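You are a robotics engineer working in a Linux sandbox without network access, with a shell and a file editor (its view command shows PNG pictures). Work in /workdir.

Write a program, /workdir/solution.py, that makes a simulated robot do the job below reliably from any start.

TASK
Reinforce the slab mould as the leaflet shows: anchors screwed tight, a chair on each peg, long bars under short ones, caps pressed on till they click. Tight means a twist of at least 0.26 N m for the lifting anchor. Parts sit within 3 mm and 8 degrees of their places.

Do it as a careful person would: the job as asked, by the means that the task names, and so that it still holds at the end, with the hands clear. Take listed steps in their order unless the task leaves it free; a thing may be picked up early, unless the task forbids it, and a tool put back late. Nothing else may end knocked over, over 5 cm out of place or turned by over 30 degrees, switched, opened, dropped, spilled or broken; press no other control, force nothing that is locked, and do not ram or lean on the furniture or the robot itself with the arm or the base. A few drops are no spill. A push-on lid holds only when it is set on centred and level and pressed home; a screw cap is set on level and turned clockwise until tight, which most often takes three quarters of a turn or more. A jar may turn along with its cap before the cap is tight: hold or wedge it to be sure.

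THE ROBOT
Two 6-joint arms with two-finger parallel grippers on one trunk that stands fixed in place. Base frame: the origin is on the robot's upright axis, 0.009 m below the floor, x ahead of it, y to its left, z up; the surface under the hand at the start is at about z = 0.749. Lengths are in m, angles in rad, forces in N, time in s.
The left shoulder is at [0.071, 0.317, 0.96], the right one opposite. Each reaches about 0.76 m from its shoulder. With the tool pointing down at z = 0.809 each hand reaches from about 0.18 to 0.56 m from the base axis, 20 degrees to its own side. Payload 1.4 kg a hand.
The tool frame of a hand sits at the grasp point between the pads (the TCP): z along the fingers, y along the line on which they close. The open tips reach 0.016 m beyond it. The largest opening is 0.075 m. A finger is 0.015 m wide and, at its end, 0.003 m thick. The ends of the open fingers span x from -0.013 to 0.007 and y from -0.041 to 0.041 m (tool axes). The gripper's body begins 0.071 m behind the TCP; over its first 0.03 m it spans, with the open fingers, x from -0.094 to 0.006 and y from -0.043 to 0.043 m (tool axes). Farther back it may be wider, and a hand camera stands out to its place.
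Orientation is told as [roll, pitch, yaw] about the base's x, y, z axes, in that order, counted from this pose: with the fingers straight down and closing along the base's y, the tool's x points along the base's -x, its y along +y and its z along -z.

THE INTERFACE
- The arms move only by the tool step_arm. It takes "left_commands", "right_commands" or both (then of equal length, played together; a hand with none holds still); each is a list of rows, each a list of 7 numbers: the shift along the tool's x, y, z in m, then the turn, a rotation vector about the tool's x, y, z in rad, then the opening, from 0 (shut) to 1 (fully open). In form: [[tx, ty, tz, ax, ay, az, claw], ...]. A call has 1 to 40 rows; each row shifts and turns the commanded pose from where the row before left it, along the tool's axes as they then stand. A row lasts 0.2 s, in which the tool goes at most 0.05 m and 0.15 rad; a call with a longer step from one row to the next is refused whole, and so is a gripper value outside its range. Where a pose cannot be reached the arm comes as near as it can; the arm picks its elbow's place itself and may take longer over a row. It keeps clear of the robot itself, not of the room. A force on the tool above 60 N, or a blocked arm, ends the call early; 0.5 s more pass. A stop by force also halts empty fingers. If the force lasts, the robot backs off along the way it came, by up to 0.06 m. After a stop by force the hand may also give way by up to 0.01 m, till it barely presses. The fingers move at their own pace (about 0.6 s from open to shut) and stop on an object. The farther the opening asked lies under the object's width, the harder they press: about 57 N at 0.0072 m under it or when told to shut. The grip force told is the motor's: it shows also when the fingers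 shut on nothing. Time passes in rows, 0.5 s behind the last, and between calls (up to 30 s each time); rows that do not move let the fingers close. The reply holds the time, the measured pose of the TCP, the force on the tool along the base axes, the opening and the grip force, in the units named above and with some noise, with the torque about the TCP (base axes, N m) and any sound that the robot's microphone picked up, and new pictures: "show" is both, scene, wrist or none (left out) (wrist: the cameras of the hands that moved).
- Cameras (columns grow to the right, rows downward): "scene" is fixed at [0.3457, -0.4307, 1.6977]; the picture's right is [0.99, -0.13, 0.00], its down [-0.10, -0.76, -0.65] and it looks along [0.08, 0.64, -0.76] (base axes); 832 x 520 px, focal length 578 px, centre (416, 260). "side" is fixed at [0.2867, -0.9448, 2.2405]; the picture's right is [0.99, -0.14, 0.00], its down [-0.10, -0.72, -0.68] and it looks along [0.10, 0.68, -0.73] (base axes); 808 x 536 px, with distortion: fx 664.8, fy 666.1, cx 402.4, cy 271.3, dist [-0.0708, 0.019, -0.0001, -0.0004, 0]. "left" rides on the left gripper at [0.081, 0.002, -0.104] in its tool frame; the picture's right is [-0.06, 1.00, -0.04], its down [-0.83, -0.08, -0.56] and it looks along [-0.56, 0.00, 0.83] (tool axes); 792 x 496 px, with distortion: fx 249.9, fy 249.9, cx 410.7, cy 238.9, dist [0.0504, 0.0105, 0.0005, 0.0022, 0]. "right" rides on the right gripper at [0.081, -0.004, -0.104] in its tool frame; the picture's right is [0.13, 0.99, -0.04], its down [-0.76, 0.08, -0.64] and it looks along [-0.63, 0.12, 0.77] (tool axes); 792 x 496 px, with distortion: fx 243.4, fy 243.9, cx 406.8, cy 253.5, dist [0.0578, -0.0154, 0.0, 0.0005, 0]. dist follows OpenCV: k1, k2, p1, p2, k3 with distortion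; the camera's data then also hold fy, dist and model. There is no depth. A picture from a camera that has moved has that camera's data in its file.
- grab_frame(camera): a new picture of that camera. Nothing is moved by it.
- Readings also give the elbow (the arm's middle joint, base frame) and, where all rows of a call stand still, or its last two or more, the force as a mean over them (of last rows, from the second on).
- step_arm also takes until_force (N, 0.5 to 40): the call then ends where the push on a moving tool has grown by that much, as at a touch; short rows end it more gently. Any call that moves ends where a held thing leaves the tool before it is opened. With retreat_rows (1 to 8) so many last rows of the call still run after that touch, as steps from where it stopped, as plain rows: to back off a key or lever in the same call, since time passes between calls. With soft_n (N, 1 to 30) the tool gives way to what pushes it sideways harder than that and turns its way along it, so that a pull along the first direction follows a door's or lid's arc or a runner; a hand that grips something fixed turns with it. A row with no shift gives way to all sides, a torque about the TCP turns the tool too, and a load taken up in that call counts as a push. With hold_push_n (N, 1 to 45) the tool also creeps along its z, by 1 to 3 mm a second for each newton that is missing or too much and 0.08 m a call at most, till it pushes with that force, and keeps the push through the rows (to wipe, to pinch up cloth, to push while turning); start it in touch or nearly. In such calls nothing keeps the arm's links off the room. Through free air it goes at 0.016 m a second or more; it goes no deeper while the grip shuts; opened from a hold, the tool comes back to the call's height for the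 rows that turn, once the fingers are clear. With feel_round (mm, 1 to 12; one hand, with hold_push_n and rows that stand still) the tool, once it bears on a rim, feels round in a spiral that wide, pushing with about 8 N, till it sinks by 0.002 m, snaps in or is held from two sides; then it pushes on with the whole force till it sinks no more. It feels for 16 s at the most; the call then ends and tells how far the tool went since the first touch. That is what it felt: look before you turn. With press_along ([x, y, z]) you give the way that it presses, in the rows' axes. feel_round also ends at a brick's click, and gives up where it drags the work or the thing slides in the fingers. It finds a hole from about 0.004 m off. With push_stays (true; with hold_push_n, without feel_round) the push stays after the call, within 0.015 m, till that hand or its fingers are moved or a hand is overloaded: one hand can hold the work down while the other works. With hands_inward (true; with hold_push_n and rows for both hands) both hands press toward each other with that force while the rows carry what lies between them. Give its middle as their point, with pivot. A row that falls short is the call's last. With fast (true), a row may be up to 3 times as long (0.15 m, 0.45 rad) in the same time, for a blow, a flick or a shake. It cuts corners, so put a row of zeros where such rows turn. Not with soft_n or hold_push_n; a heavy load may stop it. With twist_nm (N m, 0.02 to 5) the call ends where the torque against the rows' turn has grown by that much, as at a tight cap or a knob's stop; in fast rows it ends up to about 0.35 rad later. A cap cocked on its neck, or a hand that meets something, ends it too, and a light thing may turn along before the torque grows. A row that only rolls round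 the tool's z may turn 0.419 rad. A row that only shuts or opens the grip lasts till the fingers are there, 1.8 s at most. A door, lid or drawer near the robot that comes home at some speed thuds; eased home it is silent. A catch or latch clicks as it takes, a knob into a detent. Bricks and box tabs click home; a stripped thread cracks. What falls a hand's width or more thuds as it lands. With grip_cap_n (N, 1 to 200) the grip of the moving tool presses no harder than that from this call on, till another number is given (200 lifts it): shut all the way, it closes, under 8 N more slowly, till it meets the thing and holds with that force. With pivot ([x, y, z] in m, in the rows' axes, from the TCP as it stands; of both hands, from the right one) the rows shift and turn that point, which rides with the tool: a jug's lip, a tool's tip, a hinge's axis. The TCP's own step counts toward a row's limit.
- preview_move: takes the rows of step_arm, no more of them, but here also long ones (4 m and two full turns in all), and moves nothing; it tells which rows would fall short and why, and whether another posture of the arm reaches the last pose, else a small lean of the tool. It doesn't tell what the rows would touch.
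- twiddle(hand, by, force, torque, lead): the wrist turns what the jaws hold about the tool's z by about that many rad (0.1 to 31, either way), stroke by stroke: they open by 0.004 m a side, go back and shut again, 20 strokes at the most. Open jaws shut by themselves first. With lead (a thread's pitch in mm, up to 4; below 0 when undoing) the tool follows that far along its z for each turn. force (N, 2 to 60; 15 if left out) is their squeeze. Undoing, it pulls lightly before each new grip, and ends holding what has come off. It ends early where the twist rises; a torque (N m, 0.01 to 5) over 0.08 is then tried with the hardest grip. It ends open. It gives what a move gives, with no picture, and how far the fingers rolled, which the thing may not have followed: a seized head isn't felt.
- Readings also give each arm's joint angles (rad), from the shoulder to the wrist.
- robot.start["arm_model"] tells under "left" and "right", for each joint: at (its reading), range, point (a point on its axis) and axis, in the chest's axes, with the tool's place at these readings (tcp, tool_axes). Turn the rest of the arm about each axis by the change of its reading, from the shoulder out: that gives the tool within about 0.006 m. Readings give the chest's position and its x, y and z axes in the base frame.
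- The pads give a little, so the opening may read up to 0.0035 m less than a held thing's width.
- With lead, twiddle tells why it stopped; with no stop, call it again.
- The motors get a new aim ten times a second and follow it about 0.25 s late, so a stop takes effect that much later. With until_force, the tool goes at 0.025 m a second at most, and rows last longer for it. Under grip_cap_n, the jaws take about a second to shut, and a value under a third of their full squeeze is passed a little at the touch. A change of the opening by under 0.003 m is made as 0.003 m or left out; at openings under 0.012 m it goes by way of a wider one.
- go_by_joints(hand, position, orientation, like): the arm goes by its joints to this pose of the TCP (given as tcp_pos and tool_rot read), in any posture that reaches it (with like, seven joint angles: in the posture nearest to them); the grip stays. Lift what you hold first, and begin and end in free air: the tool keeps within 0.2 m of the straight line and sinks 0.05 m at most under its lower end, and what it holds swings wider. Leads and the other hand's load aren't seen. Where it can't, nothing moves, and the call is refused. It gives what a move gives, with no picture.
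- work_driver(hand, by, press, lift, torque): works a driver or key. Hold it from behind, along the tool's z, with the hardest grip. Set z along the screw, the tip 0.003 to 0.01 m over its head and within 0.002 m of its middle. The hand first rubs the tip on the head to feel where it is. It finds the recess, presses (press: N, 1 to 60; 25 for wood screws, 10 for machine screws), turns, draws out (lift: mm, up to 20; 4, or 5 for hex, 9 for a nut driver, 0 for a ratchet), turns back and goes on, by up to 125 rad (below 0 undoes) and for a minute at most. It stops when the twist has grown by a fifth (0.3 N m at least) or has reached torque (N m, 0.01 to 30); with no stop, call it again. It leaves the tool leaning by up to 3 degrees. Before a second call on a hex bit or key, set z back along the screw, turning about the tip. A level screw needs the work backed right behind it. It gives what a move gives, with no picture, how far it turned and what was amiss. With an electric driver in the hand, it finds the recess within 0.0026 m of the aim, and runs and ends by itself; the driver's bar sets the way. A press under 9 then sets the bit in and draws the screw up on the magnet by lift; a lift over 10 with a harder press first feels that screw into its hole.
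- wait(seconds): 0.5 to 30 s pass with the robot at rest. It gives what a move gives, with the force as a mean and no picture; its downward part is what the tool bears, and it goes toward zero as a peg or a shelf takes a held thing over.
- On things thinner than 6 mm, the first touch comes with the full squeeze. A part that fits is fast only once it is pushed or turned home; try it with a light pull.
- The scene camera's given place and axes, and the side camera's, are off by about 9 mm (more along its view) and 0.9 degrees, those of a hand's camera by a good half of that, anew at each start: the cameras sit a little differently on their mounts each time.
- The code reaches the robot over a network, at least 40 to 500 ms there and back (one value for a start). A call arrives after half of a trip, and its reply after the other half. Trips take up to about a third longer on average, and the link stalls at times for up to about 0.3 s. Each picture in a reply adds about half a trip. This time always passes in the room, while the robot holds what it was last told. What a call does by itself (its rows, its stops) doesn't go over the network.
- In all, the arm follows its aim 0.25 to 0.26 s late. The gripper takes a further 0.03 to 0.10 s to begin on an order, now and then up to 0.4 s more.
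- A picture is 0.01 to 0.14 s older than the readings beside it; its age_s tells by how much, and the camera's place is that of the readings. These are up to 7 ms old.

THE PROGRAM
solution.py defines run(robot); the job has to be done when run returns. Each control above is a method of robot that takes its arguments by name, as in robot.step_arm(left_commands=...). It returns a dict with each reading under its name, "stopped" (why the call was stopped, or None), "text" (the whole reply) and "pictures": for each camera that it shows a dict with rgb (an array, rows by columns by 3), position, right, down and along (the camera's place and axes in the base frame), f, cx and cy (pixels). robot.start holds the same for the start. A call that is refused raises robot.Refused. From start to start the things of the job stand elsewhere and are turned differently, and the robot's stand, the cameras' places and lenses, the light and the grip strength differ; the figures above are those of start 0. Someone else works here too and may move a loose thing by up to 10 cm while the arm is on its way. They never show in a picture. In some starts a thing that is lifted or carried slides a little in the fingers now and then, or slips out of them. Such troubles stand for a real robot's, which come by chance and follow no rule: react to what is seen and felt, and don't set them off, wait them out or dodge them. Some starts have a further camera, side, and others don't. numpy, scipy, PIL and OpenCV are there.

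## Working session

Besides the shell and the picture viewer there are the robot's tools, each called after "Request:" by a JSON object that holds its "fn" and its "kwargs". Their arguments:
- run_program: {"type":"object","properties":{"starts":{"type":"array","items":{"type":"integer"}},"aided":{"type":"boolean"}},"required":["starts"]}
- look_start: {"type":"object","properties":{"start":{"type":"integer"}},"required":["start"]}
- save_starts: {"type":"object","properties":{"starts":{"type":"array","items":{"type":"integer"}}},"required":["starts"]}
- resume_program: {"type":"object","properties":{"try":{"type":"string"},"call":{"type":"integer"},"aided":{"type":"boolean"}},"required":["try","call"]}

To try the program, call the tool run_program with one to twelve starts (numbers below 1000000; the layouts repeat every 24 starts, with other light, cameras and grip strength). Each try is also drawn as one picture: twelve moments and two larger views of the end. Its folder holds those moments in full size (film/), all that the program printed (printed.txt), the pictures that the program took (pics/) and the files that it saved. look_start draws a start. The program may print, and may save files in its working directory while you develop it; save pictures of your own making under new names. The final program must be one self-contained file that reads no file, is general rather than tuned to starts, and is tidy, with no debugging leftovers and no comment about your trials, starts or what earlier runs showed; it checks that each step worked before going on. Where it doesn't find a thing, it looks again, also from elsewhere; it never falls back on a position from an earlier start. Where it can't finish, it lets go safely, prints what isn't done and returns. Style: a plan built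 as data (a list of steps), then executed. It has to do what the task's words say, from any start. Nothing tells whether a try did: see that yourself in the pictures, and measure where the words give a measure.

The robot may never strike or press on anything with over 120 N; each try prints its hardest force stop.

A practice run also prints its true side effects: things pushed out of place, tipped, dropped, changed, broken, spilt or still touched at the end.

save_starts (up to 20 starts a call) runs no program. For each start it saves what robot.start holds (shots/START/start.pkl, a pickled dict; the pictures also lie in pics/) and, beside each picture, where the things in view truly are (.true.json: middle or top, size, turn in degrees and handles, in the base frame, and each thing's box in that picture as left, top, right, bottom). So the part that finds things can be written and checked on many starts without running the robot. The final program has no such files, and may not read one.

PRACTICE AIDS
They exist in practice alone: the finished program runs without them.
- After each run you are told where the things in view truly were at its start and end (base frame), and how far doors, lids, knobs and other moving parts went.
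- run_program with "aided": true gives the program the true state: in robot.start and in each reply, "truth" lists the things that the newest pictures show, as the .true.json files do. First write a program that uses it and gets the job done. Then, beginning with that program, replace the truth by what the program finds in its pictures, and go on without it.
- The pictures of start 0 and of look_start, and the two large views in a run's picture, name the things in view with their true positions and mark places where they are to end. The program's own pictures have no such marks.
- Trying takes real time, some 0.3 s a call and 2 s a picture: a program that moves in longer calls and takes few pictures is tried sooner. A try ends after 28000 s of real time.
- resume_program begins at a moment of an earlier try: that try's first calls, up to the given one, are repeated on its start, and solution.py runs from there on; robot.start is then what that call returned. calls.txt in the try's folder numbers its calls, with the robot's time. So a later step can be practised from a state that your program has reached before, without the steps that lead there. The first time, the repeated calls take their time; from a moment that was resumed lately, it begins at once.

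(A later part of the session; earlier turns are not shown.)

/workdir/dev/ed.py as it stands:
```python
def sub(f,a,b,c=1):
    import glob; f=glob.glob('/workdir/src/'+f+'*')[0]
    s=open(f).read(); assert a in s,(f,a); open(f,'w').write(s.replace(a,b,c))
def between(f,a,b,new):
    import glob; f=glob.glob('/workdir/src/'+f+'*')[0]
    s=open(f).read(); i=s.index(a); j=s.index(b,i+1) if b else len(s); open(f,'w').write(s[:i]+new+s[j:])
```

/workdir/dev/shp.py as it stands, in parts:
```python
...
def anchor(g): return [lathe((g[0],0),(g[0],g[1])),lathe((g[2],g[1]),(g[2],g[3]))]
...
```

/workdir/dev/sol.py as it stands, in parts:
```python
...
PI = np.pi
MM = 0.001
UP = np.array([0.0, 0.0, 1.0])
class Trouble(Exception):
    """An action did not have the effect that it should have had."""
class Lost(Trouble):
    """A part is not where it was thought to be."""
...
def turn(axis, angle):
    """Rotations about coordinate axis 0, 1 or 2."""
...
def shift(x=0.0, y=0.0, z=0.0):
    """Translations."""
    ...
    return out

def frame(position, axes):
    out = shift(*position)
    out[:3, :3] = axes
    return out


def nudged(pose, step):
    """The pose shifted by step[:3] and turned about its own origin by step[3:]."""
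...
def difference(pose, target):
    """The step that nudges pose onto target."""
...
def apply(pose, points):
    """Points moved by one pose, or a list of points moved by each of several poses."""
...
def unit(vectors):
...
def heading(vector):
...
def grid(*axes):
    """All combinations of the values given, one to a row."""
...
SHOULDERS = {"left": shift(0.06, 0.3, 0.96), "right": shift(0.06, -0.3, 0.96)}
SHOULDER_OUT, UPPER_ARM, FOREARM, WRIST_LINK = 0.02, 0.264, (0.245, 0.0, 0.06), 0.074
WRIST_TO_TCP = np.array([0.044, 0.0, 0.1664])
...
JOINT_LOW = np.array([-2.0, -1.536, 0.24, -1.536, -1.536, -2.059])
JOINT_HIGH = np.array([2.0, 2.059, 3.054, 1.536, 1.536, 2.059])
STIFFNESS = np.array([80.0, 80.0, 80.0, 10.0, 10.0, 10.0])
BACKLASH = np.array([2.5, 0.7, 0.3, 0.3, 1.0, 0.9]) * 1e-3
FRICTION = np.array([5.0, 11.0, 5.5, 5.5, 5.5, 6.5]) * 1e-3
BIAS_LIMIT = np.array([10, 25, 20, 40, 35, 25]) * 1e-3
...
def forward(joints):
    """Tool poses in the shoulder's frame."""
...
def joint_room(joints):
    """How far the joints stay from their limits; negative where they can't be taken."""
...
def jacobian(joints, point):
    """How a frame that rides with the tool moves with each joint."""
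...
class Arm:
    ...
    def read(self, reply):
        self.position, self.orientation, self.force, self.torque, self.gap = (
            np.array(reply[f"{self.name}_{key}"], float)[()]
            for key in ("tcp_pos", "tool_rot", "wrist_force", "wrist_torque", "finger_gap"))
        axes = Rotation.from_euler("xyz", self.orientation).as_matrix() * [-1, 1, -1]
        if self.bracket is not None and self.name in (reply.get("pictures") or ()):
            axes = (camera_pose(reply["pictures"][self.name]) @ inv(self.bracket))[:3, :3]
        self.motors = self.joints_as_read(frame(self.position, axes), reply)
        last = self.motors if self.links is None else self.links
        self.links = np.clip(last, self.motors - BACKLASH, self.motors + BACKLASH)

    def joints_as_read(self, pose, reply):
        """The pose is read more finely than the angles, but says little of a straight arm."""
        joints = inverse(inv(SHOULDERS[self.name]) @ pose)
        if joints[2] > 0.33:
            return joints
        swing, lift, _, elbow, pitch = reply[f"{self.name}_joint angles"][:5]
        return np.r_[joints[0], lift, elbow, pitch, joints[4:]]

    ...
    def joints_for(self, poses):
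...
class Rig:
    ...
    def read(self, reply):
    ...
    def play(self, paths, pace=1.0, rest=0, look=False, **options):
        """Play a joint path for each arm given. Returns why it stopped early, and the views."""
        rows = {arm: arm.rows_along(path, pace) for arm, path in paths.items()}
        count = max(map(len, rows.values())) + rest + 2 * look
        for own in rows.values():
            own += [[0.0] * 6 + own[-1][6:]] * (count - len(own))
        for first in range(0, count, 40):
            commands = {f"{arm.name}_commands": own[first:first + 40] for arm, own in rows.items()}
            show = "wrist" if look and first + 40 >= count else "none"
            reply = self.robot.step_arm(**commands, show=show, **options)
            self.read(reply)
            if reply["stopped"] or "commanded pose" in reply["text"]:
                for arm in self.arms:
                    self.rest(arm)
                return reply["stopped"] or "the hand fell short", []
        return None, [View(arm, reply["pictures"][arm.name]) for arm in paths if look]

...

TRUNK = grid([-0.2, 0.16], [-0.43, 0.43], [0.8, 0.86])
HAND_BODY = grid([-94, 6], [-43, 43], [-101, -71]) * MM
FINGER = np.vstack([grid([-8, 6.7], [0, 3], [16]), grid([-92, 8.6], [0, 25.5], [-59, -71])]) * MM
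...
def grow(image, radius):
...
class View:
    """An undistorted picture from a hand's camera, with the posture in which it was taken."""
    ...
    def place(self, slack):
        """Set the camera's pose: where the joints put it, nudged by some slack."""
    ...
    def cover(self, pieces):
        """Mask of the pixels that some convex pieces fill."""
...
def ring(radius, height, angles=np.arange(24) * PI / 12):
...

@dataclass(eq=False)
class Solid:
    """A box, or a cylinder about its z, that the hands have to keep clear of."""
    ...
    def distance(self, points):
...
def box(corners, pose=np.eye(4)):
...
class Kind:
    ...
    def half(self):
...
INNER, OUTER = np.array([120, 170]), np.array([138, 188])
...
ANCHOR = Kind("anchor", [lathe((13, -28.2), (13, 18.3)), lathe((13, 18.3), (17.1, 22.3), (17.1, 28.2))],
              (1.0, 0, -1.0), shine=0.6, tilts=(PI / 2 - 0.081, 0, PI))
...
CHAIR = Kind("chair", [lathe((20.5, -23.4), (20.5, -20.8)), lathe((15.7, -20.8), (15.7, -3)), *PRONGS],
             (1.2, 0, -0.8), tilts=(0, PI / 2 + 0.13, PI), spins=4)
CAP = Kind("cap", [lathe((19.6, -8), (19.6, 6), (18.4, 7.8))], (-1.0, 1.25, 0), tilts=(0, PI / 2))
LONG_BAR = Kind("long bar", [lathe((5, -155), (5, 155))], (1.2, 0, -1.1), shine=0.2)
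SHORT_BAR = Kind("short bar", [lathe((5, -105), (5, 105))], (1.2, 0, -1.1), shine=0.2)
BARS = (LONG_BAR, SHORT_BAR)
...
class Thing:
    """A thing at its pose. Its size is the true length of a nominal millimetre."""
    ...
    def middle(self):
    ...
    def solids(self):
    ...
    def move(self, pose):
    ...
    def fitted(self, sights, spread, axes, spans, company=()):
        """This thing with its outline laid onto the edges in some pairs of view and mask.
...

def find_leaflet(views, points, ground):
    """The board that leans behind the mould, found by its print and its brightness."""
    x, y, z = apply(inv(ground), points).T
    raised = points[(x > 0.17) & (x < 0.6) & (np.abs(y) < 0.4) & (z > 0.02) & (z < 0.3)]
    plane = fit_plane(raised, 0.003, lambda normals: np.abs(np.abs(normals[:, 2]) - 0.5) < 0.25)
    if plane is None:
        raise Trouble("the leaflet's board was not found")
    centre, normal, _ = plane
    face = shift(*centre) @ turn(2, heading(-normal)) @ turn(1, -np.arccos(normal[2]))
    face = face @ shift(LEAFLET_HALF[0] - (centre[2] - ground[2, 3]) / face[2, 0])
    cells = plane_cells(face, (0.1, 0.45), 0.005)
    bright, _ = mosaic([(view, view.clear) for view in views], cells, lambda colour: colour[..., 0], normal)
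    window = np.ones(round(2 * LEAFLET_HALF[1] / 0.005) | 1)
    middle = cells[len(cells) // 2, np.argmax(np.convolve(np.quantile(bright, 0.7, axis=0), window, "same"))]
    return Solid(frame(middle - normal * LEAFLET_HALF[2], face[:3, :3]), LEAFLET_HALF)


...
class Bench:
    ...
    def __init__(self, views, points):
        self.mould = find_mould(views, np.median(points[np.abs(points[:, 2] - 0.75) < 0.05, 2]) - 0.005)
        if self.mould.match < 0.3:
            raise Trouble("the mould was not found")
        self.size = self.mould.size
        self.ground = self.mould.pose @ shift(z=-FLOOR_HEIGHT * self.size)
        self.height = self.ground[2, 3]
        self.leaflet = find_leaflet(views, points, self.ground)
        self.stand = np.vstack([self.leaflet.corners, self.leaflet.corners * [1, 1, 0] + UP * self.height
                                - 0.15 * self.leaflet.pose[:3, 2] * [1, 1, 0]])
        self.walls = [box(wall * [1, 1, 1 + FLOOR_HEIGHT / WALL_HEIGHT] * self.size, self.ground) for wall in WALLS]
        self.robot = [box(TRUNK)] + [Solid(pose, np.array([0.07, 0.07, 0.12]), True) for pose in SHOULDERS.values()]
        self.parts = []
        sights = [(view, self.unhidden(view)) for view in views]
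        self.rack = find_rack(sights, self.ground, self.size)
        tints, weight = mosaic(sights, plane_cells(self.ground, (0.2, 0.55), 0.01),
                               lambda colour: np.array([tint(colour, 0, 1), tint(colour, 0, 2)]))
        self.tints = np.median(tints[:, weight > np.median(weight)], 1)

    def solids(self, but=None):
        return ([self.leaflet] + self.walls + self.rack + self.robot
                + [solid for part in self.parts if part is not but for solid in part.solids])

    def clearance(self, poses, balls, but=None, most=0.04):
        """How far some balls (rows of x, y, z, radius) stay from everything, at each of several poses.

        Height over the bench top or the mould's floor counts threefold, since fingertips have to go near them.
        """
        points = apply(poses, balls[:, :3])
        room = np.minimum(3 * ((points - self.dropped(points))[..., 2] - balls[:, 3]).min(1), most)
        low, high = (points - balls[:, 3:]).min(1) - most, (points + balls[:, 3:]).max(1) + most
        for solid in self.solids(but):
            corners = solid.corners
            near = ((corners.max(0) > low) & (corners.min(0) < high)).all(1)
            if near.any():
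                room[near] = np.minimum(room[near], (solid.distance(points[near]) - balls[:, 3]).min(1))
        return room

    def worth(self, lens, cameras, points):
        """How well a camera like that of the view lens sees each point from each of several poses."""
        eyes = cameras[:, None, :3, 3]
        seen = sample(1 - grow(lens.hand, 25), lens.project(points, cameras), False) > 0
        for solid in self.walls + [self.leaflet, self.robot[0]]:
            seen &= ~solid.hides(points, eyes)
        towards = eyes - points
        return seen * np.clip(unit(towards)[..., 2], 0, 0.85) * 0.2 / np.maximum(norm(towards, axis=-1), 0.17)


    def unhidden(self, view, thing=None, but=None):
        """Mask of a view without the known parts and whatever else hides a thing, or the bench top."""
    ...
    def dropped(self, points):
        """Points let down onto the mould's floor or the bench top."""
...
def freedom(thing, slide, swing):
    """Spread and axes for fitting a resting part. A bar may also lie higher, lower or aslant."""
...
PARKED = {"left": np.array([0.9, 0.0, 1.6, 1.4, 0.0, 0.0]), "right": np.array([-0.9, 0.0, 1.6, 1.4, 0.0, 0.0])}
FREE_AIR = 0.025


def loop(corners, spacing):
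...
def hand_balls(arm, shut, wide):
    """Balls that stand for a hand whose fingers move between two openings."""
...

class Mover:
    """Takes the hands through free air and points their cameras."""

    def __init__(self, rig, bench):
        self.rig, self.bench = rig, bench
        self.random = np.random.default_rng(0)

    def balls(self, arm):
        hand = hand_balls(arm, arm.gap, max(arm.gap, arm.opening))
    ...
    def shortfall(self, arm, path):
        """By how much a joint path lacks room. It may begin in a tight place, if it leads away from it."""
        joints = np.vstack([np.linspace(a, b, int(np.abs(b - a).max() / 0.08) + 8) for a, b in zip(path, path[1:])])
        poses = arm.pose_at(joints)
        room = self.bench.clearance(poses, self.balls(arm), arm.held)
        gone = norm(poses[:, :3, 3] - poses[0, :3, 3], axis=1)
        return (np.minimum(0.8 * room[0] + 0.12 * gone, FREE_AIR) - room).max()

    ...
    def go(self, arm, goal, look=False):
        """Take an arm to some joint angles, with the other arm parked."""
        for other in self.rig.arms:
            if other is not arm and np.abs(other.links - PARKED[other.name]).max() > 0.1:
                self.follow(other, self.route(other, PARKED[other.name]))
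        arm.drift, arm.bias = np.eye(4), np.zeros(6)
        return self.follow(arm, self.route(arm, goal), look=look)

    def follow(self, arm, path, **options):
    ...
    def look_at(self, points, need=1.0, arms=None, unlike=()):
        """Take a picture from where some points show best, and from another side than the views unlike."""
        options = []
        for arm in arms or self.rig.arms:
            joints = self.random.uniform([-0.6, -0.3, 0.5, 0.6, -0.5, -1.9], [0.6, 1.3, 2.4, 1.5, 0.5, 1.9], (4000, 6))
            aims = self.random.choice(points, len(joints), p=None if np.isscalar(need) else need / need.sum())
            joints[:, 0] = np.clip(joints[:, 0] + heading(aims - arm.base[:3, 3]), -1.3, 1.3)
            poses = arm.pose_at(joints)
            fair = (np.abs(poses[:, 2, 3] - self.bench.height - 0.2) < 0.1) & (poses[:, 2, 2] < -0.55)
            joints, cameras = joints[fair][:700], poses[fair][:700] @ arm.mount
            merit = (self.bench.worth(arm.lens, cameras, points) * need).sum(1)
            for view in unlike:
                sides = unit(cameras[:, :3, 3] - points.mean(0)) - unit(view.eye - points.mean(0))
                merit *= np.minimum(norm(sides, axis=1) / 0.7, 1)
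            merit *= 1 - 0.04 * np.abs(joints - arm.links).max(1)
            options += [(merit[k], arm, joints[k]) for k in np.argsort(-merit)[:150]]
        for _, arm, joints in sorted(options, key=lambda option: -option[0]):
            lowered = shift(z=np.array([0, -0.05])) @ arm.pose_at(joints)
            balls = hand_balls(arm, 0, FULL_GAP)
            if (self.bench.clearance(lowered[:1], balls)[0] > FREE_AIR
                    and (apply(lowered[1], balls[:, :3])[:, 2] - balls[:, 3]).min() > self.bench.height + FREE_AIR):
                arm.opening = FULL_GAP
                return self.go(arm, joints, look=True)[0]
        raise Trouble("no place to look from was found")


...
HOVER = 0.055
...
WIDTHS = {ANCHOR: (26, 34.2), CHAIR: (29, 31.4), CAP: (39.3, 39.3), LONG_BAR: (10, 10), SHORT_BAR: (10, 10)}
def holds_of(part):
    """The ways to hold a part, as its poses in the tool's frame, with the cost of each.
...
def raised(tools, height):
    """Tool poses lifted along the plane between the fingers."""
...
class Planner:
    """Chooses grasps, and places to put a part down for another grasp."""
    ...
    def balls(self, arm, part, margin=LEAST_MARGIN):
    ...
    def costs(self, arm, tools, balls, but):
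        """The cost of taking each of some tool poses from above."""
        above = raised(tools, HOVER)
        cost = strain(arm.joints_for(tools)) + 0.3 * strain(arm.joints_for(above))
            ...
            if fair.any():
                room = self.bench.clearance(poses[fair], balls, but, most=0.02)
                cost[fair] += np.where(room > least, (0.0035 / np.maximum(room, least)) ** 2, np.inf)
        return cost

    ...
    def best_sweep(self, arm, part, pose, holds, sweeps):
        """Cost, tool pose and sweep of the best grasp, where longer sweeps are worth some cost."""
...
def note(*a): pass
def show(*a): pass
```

```bash
cd /workdir/dev && python3 - <<'E'
from ed import *
sub('s2','FRICTION = np.array([5.0, 11.0, 5.5, 5.5, 5.5, 6.5])','FRICTION = np.array([4.5, 12.5, 7.5, 7.5, 5.0, 5.5])')
sub('s2','''        self.position, self.orientation, self.force''','''        position, orientation, self.force''')
sub('s2','"xyz", self.orientation','"xyz", orientation'); sub('s2','frame(self.position, axes)','frame(position, axes)')
between('s2','            if reply["stopped"] or',None,'''            if reply["stopped"] or "commanded pose" in reply["text"] or "out of reach" in reply["text"]:
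                for arm in self.arms:
                    self.command(arm, arm.motors)
                return reply["stopped"] or "it fell short", []
        return None, [View(arm, reply["pictures"][arm.name]) for arm in paths if look]

    def command(self, arm, joints):
        """Give an arm its commanded pose anew, since the small errors of the rows add up."""
        arm.command, pose = joints, SHOULDERS[arm.name] @ forward(joints)
        orientation = Rotation.from_matrix(pose[:3, :3] * [-1, 1, -1]).as_euler("xyz")
        try:
            self.read(self.robot.go_by_joints(hand=arm.name, position=pose[:3, 3].tolist(),
                                              orientation=orientation.tolist(), like=arm.angles))
        except self.robot.Refused:
            pass


''')
sub('s2','''        self.motors = self.joints_as_read(frame(position, axes), reply)''','''        self.angles = list(reply[f"{self.name}_joint angles"])
        self.motors = self.joints_as_read(frame(position, axes))''')
sub('s2','def joints_as_read(self, pose, reply)','def joints_as_read(self, pose)')
sub('s2','reply[f"{self.name}_joint angles"][:5]','self.angles[:5]')
sub('s3','TRUNK = grid([-0.2, 0.16], [-0.43, 0.43], [0.8, 0.86])','TRUNK = grid([-0.2, 0.16], [-0.43, 0.43], [0.8, 0.86])')
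sub('s6','''def find_leaflet''','''def find_trunk(views):
    """The robot's trunk, where the calibrated cameras see it."""
    shape = TRUNK - TRUNK.mean(0)
    guess = Thing(Kind("trunk", [shape / MM], (0.5, 0.3, 0)), shift(*TRUNK.mean(0) - 0.008 * UP), MM)
    seen = guess.fitted([(view, 1 - grow(view.hand, 4)) for view in views], [0.01] * 6 + [0], np.eye(3), (25, 18, 12, 8, 5, 3))
    return box(shape, (seen if seen.match > 0.25 else guess).pose)


def find_leaflet''')
sub('s6','''        self.robot = [box(TRUNK)] + [Solid(pose, np.array([0.07, 0.07, 0.12]), True) for pose in SHOULDERS.values()]
        self.parts = []''','''        self.trunk = find_trunk(views)
        self.parts, self.fixed = [], []''')
sub('s6','''        return ([self.leaflet] + self.walls + self.rack + self.robot
''','''        return ([self.leaflet, self.trunk] + self.walls + self.rack
''')
sub('s6','self.robot[0]','self.trunk')
between('s6','    def clearance','    def worth','''    def clearance(self, poses, balls, but=None, most=0.04):
        """How far some balls stay from everything, at each of several poses.

        Height over the bench top or the mould's floor counts threefold, since fingertips have to go near them.
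        """
        points = apply(poses, balls[:, :3])
        height = ((points - self.dropped(points))[..., 2] - balls[:, 3]).min(1)
        return np.minimum(3 * height, room_among(self.solids(but), points, balls[:, 3], most))

''')
sub('s5','''@dataclass(eq=False)
class Kind''','''def room_among(solids, points, radii, most):
    """For each set of balls about some points, how far it stays from all the solids."""
    room = np.full(len(points), most)
    low, high = (points - radii[:, None]).min(1) - most, (points + radii[:, None]).max(1) + most
    for solid in solids:
        near = ((solid.corners.max(0) > low) & (solid.corners.min(0) < high)).all(1)
        if near.any():
            room[near] = np.minimum(room[near], (solid.distance(points[near]) - radii).min(1))
    return room


@dataclass(eq=False)
class Kind''')
sub('s7','''FREE_AIR = 0.025
''','''FREE_AIR = 0.025
ROBOT = [box(TRUNK)] + [Solid(pose, np.array([0.05, 0.05, 0.12]), True) for pose in SHOULDERS.values()]
''')
sub('s7','''class Mover:''','''def own_room(arm, joints, balls):
    """How far a hand stays from where the robot, which goes by its readings, would stop it short of itself."""
    points = apply(SHOULDERS[arm.name] @ forward(joints), balls[:, :3])
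    return 2 * (room_among(ROBOT, points, balls[:, 3], 0.03) - 0.006)


class Mover:''')
sub('s7','''        room = self.bench.clearance(poses, self.balls(arm), arm.held)
''','''        room = np.minimum(self.bench.clearance(poses, self.balls(arm), arm.held),
                          own_room(arm, joints, hand_balls(arm, arm.gap, max(arm.gap, arm.opening))))
''')
sub('s7','''        arm.drift, arm.bias = np.eye(4), np.zeros(6)
''','''        self.rig.command(arm, arm.command)
        arm.drift, arm.bias = np.eye(4), np.zeros(6)
''')
sub('s7','''            if (self.bench.clearance(lowered[:1], balls)[0] > FREE_AIR
''','''            if (min(self.bench.clearance(lowered[:1], balls), own_room(arm, joints[None], balls)) > FREE_AIR
''')
sub('s8a','''                room = self.bench.clearance(poses[fair], balls, but, most=0.02)
''','''                room = np.minimum(self.bench.clearance(poses[fair], balls, but, most=0.02),
                                  own_room(arm, arm.joints_for(poses[fair]), balls))
''')
E
cat > ../src/s8b_hands.py <<'E'
# ---------------------------------------------------------------------------- handling parts

ENTRY = {ANCHOR: 2, CHAIR: 8, CAP: 5, LONG_BAR: 26, SHORT_BAR: 16}
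PROUD = {ANCHOR: 7, CHAIR: 0, CAP: 3.4, LONG_BAR: 0, SHORT_BAR: 0}
WEIGHT = {ANCHOR: 2.0, CHAIR: 0.2, CAP: 0.1, LONG_BAR: 1.9, SHORT_BAR: 1.3}
THREAD_PITCH, TIGHT_TORQUE = 1.75, 0.5
CAP_FORCE, GREATEST_LAG = 49, 0.2


def misfit(thing, pose):
    """The step from a thing to the nearest twin of a pose."""
    twins = pose @ thing.kind.twins
    step = difference(thing.pose, twins[np.argmax((twins[:, :3, :3] * thing.pose[:3, :3]).sum((1, 2)))])
    if thing.kind is not CHAIR:
        step[3:] -= thing.axis * (step[3:] @ thing.axis)
    return step


def pinched(hold):
    """The pose into which closing pads push a part: its axis midway between them."""
    axis = hold[:3, 2]
    flat = unit(axis * [1, 0, 1])
    contact = hold[:3, 3] + axis * ((0.008 * UP - hold[:3, 3]) @ axis)
    return nudged(shift(*contact * [1, 0, 1]), np.r_[0, 0, 0, np.cross(axis, flat)]) @ shift(*-contact) @ hold


def looseness(view):
    """How many times less exact than usual the camera's pose is, which grows as the elbow straightens."""
    return 1 + 8 * max(0.9 - view.joints[2], 0)


def about(point, angles):
    """Turns about the upright through a point."""
    return shift(*point) @ turn(2, angles) @ shift(*-point)


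class Eyes(Mover):
    """Measures parts on the bench, in the hand and in the mould."""

    def register(self, view):
        """Correct a view, and its arm while it stays near, by the mould's floor and the parts fixed on it."""
        bench, loose = self.bench, looseness(view)
        floor = view.cover([apply(bench.mould.pose, grid([-1, 1], [-1, 1], [0]) * [*INNER + 6, 0] * bench.size)])
        covered = grow(view.cover([solid.corners for part in bench.parts for solid in part.solids]), 4)
        marks = [(part, view, bench.unhidden(view, part, part)) for part in bench.fixed if part.kind not in BARS]
        marks.append((bench.mould, view, view.clear & floor & (1 - covered)))
        spread = np.repeat([0.001, 0.002, 0], [3, 3, 1]) * loose
        seen = replace(bench.mould, pose=view.tool).fitted([], spread, np.eye(3), np.geomspace(3 + loose, 1.5, 5), marks)
        note("register", seen.match, seen.seen, difference(seen.pose, view.tool) * 1e3)  # DEBUG
        if seen.match > 0.45 and seen.seen > 200 and norm(view.tool[:3, 3] - bench.mould.middle) < 0.3:
            view.arm.drift = view.tool @ inv(seen.pose) @ view.arm.drift
            view.place(np.zeros(6))
        return view

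    def sight(self, view, part, span):
        """A resting part as one view shows it, sought within so many millimetres."""
        spread, axes = freedom(part, span * MM / 2, span / 100 * (part.kind is CHAIR or abs(part.axis[2]) < 0.9))
        spread[2], spread[4] = 0.0003 * looseness(view) ** 1.5, 0
        sights = [(view, self.bench.unhidden(view, part, part))]
        seen = max((part.fitted(sights, spread, axes, np.geomspace(first, 1.5, 6)) for first in (3, span)),
                   key=lambda fit: fit.match)
        note("sight", part.kind.name, seen.match, seen.seen, difference(part.pose, seen.pose) * 1e3)  # DEBUG
        show(view, seen, sights[0][1])  # DEBUG
        return seen

    def inspect(self, part, views=()):
        """Measure a part's whole pose from three sides; a bar is looked at end by end."""
        views, corners = list(views), part.solid.corners
        aims = np.split(corners, 2) if part.kind in BARS else [corners] * 2
        while len(views) < 3:
            views.append(self.register(self.look_at(aims[len(views) % 2][::6], unlike=views)))
        sights = [(view, self.bench.unhidden(view, part, part)) for view in views]
        spread = [0.004] * 3 + [0.06, 0.06, 0.15 * (part.kind is CHAIR), 0]
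        seen = max((part.fitted(sights, spread, part.pose[:3, :3], np.geomspace(span, 1.5, 7)) for span in (4, 12)),
                   key=lambda fit: fit.match)
        note("inspect", part.kind.name, seen.match, seen.seen, difference(part.pose, seen.pose) * 1e3)  # DEBUG
        for view, mask in sights: show(view, seen, mask)  # DEBUG
        if seen.match < 0.42:
            raise Lost(part)
        part.move(seen.pose)

    def check_hold(self, view):
        """See how the held part lies in the fingers."""
        arm, part = view.arm, view.arm.held
        part.move(view.tool @ arm.hold)
        sights = [(view, self.bench.unhidden(view, part, part))]
        closing = view.tool[:3, 1]
        axes = np.c_[np.cross(closing, part.axis), closing, part.axis]
        spin = 0.06 * (part.kind is CHAIR)
        seen = part.fitted(sights, [0.001, 0.0007, 0.001, 0.015, 0.03, spin, 0], axes, (4, 3, 2, 1.5, 1.5))
        for swing in sorted(np.arange(-6, 7) / 4, key=abs):
            if seen.match > (0.65 if swing else 0.8):
                break
            guess = replace(part, pose=view.tool @ shift(z=0.008) @ turn(1, swing) @ shift(z=-0.008) @ arm.hold)
            fit = guess.fitted(sights, [0.005, 0.0007, 0.005, 0.03, 0.2, 4 * spin, 0], axes, (9, 6, 4, 3, 2, 1.5, 1.5))
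            seen = fit if fit.match > seen.match + 0.08 else seen
        note("hold", arm.gap * 1e3, seen.match, seen.seen, difference(arm.hold, inv(view.tool) @ seen.pose) * 1e3)  # DEBUG
        show(view, seen, sights[0][1])  # DEBUG
        if seen.match > 0.45 and seen.seen > 30:
            part.move(seen.pose)
            arm.hold = inv(view.tool) @ seen.pose


class Hands(Eyes):
    """Picks parts up, seats them, screws and presses."""

    def __init__(self, rig, bench):
        super().__init__(rig, bench)
        self.planner = Planner(rig.arms, bench)

    def aim(self, arm, joints, last, push=0.0, way=-UP):
        """The command that brings soft joints from the last angles to new ones against their friction, and pushes."""
        force = push * way + UP * (WEIGHT[arm.held.kind] if arm.held else 0)
        give = force @ jacobian(joints, shift(z=0.012))[:3] / STIFFNESS
        return np.clip(joints + arm.bias + np.tanh((joints - last) / 0.002) * FRICTION + give, JOINT_LOW, JOINT_HIGH)

    def servo(self, arm, tool, push=0.0, look=False):
        """One step of bringing the tool exactly to a pose nearby."""
        joints = arm.joints_for(tool)
        if joint_room(joints) < -0.03:
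            raise Trouble(f"the {arm.name} hand can't reach its pose")
        views = self.follow(arm, [self.aim(arm, joints, arm.links, push)], look=look)
        if not push:
            arm.bias = np.clip(arm.bias + 0.5 * (joints - arm.links), -BIAS_LIMIT, BIAS_LIMIT)
        note("servo", push, difference(tool, arm.tool) * 1e3, arm.force)  # DEBUG
        return views[0] if look else None

    def settle(self, arm, tool, within, point=(0, 0, 0.01)):
        """Servo till a point in the tool's frame is near its place, above all sideways. Returns its miss."""
        for _ in range(5):
            self.servo(arm, tool)
            miss = apply(arm.tool, point) - apply(tool, point)
            if norm(miss * [1, 1, 0.4]) < within:
                break
        return miss

    def grip(self, arm, opening):
        """Move the fingers while the arm presses on nothing."""
        arm.opening = opening
        self.follow(arm, [self.aim(arm, arm.motors, arm.motors)], rest=2)

    def grasp(self, arm, part, tool):
        """Look at a part from just above, reach down to it and take it."""
        grasp = inv(part.pose) @ tool
        for hidden in (False, True):
            arm.opening = self.planner.opening(arm, part, tool)
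            view = self.register(self.go(arm, arm.joints_for(raised(tool, HOVER)), look=True)[0])
            seen = part if hidden else self.sight(view, part, 12)
            if hidden or seen.match > 0.5 and seen.seen > 70:
                break
            self.inspect(part)
        part.move(seen.pose)
        if norm((part.pose @ grasp - tool)[:3, 3]) > 0.004 * (1 + looseness(view)):
            raise Trouble(f"the {part.kind.name} has moved")
        for height in (0.045, 0.03, 0.016, 0.006):
            view = self.servo(arm, raised(part.pose @ grasp, height), look=height == 0.016 and arm.links[2] < 0.9)
            seen = view and self.sight(view, part, 6)
            if seen and seen.match > 0.6 and seen.seen > 70:
                part.move(seen.pose)
        if norm(self.settle(arm, part.pose @ grasp, 0.0015)) > 0.004:
            raise Trouble(f"the fingers don't get round the {part.kind.name}")
        self.take(arm, part)

    def take(self, arm, part):
        """Shut the fingers on the part that is between them."""
        opening = arm.opening
        self.grip(arm, 0)
        narrow, wide = np.array(WIDTHS[part.kind]) * part.size
        note("take", arm.gap / part.size)  # DEBUG
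        if not narrow - 0.004 < arm.gap < wide + 0.003:
            self.grip(arm, opening)
            raise Lost(part)
        arm.held, arm.hold = part, pinched(inv(arm.tool) @ part.pose)

    def let_go(self, arm):
        self.rig.command(arm, self.aim(arm, arm.motors, arm.motors, WEIGHT[arm.held.kind] / 2))
        part, arm.held = arm.held, None
        self.grip(arm, self.planner.opening(arm, part, arm.tool))

    def lift(self, arm, look=True):
        """Draw the hand straight up, as far as it goes. Returns the view from there."""
        joints = arm.joints_for(raised(arm.tool, np.array([0, 0.006, 0.018, 0.034, HOVER - 0.005])))
        joints = np.vstack([arm.links, joints[joint_room(joints) > -0.03]])
        arm.bias = np.zeros(6)
        views = self.follow(arm, [self.aim(arm, b, a) for a, b in zip(joints, joints[1:])], look=look)
        return views[0] if look else None

    def carry(self, arm, target, exact):
        """Bring the held part to just above a target. Returns the twin of it that the part is turned to."""
        part = arm.held
        sweeps = range(16, 3, -2) if exact and part.kind is ANCHOR else [0]
        cost, tool, _ = self.planner.best_sweep(arm, part, target, arm.hold[None], sweeps)
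        if cost == np.inf:
            raise Trouble(f"the {part.kind.name} is held so that it can't be put there")
        target = tool @ arm.hold
        view = self.go(arm, arm.joints_for(raised(tool, HOVER)), look=True)[0]
        lowest = (ENTRY[part.kind] * exact + 7) * part.size
        for heights in ((0.048, lowest + 0.009, lowest), ()):
            part.move(view.tool @ arm.hold)
            self.check_hold(self.register(view))
            if np.abs(difference(tool, target @ inv(arm.hold)) / np.repeat([0.005, 0.12], 3)).max() > 1:
                raise Trouble(f"the {part.kind.name} has slid in the fingers")
            for height in heights:
                view = self.servo(arm, shift(z=height) @ target @ inv(arm.hold), look=height == lowest)
        return target

    def seat(self, arm, target):
        """Lower the held part into its seat, trying beside it where it doesn't go in."""
        part = arm.held
        entry = ENTRY[part.kind] * part.size
        foot = apply(arm.hold, -UP * part.solid.half[2] * (part.kind not in BARS))
        for offset in np.vstack([np.zeros((2, 3)), ring(0.0016, 0)[[0, 12, 4, 16, 8, 20]]]):
            tool = shift(*offset) @ target @ inv(arm.hold)
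            self.settle(arm, shift(z=entry + 0.003) @ tool, 0.0008, foot)
            self.servo(arm, shift(z=entry - 0.003) @ tool, push=0.5)
            if part.kind in BARS:
                self.servo(arm, shift(z=0.006) @ tool)
                miss = self.settle(arm, shift(z=0.001) @ tool, 0.001, foot) - 0.004 * UP
            else:
                self.servo(arm, shift(z=-0.002) @ tool, push=3)
                miss = apply(arm.tool, foot) - apply(tool, foot)
            note("seat", miss * 1e3)  # DEBUG
            if miss[2] < (0.0007 if part.kind is CAP else 0.0025):
                return
        raise Trouble(f"the {part.kind.name} does not go into its seat")

    def set_down(self, arm, target):
        """Put the held part on the bench top or the mould's floor."""
        part, target = arm.held, self.carry(arm, target, exact=False)
        self.servo(arm, shift(z=-0.002) @ target @ inv(arm.hold), push=1)
        part.move(target)
        self.let_go(arm)
        self.lift(arm, look=False)

    def stroke(self, arm, anchor):
        """Turn the held anchor clockwise as far as the arm can. Returns the angle, and whether it is tight."""
        start, step = arm.tool, 0.05
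        tools = about(anchor.middle, -step * np.arange(70)) @ start
        free = self.planner.costs(arm, tools, self.planner.balls(arm, anchor), anchor) < 3
        tools = tools[:np.argmin(np.r_[[True] * 3, free[3:], False])]
        joints = arm.joints_for(tools[::2])
        path = [self.aim(arm, b, a, 3) for a, b in zip(joints, joints[1:])]

        def turned():
            return (heading(start[:3, 1]) - heading(arm.tool[:3, 1]) + 1) % (2 * PI) - 1

        stop, _ = self.rig.play({arm: path}, twist_nm=0.7 * TIGHT_TORQUE)
        for tool in tools[max(int(turned() / step), 0) + 1:][:12] if stop else []:
            self.servo(arm, tool, push=2)
            note("twist", turned(), arm.torque)  # DEBUG
            if arm.torque[2] > TIGHT_TORQUE:
                break
        note("stroke", len(path), turned(), arm.torque, arm.force, (arm.tool - tools[-1])[:3, 3] * 1e3, bool(stop))  # DEBUG
        return turned(), arm.torque[2] > TIGHT_TORQUE

    def screw(self, anchor, goal):
        """Screw an anchor that stands on its stud down till it is tight, stroke by stroke."""
        holds, own = holds_of(anchor)
        holds, total = holds[(holds[:, 2, 2] < -0.8) & (own == 0)], 0.0
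        while total < 2 * PI * (PROUD[ANCHOR] / THREAD_PITCH + 3):
            options = [(*self.planner.best_sweep(arm, anchor, anchor.pose, holds, range(16, 3, -2)), arm)
                       for arm in self.rig.arms if self.rig.carrier in (arm, None)]
            cost, tool, sweep, arm = min(options, key=lambda option: option[0])
            if cost == np.inf:
                raise Trouble("the anchor can't be reached for turning")
            if not arm.held:
                self.grasp(arm, anchor, tool)
            elif total:
                self.let_go(arm)
                back = arm.joints_for(about(anchor.middle, np.arange(-sweep, 1) * 2 * PI / ANCHOR.spins) @ tool)
                self.follow(arm, back[np.argmin(norm(back - arm.links, axis=1)):], pace=1.5, fast=True)
                self.servo(arm, tool)
                self.take(arm, anchor)
            turned, tight = self.stroke(arm, anchor)
            total += max(turned, 0.5)
            proud = anchor.middle[2] - goal[2, 3] - THREAD_PITCH * anchor.size * turned / (2 * PI)
            anchor.move(shift(z=max(proud, 0)) @ goal)
            if tight:
                return
        raise Trouble("the anchor does not get tight")

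    def press(self, cap):
        """Press a cap down with the shut fingertips. Returns whether it clicked.

        The push leans a little toward the line from the wrist, which is the arm's softest joint.
        """
        top = cap.middle + UP * (cap.solid.half[2] - 0.002)
        azimuth, tilt = grid(np.arange(-6, 7) / 4, np.arange(0.08, 0.8, 0.03)).T
        options = []
        for arm in self.rig.arms:
            tools = (shift(*top) @ turn(2, heading(top - arm.base[:3, 3]) + azimuth) @ turn(1, PI - tilt)
                     @ shift(z=-FINGER[0, 2]))
            cost = self.planner.costs(arm, tools, hand_balls(arm, 0, 0), cap) + np.abs(azimuth) + 8 * np.abs(tilt - 0.2)
            options.append((cost.min(), arm, tools[cost.argmin()]))
        cost, arm, tool = min(options, key=lambda option: option[0])
        if cost == np.inf:
            raise Trouble("the cap can't be reached for pressing")
        arm.opening = 0
        self.register(self.go(arm, arm.joints_for(raised(tool, 0.03)), look=True)[0])
        for height in (0.018, 0.009, 0.003):
            self.servo(arm, raised(tool, height))
        lean = unit(tool[:3, :3] @ (WRIST_TO_TCP + WRIST_LINK * UP)) * [1, 1, 0]
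        way, joints, commands = lean * min(1, 0.28 / norm(lean)) - UP, arm.joints_for(tool), [arm.command]
        self.rig.heard = ""
        for push in range(3, 2 * CAP_FORCE, 6):
            commands.append(self.aim(arm, joints, arm.links, push, way))
            if "snap" in self.rig.heard or arm.force[2] > CAP_FORCE or (
                    norm((forward(commands[-1]) - forward(arm.motors))[:3, 3]) > GREATEST_LAG):
                break
            self.follow(arm, commands[-1:])
        note("press", self.rig.heard, arm.force, norm((forward(arm.command) - forward(arm.motors))[:3, 3]))  # DEBUG
        self.follow(arm, commands[-2::-1])
        self.lift(arm, look=False)
        return "snap" in self.rig.heard


E
```

```text
(no output)
```

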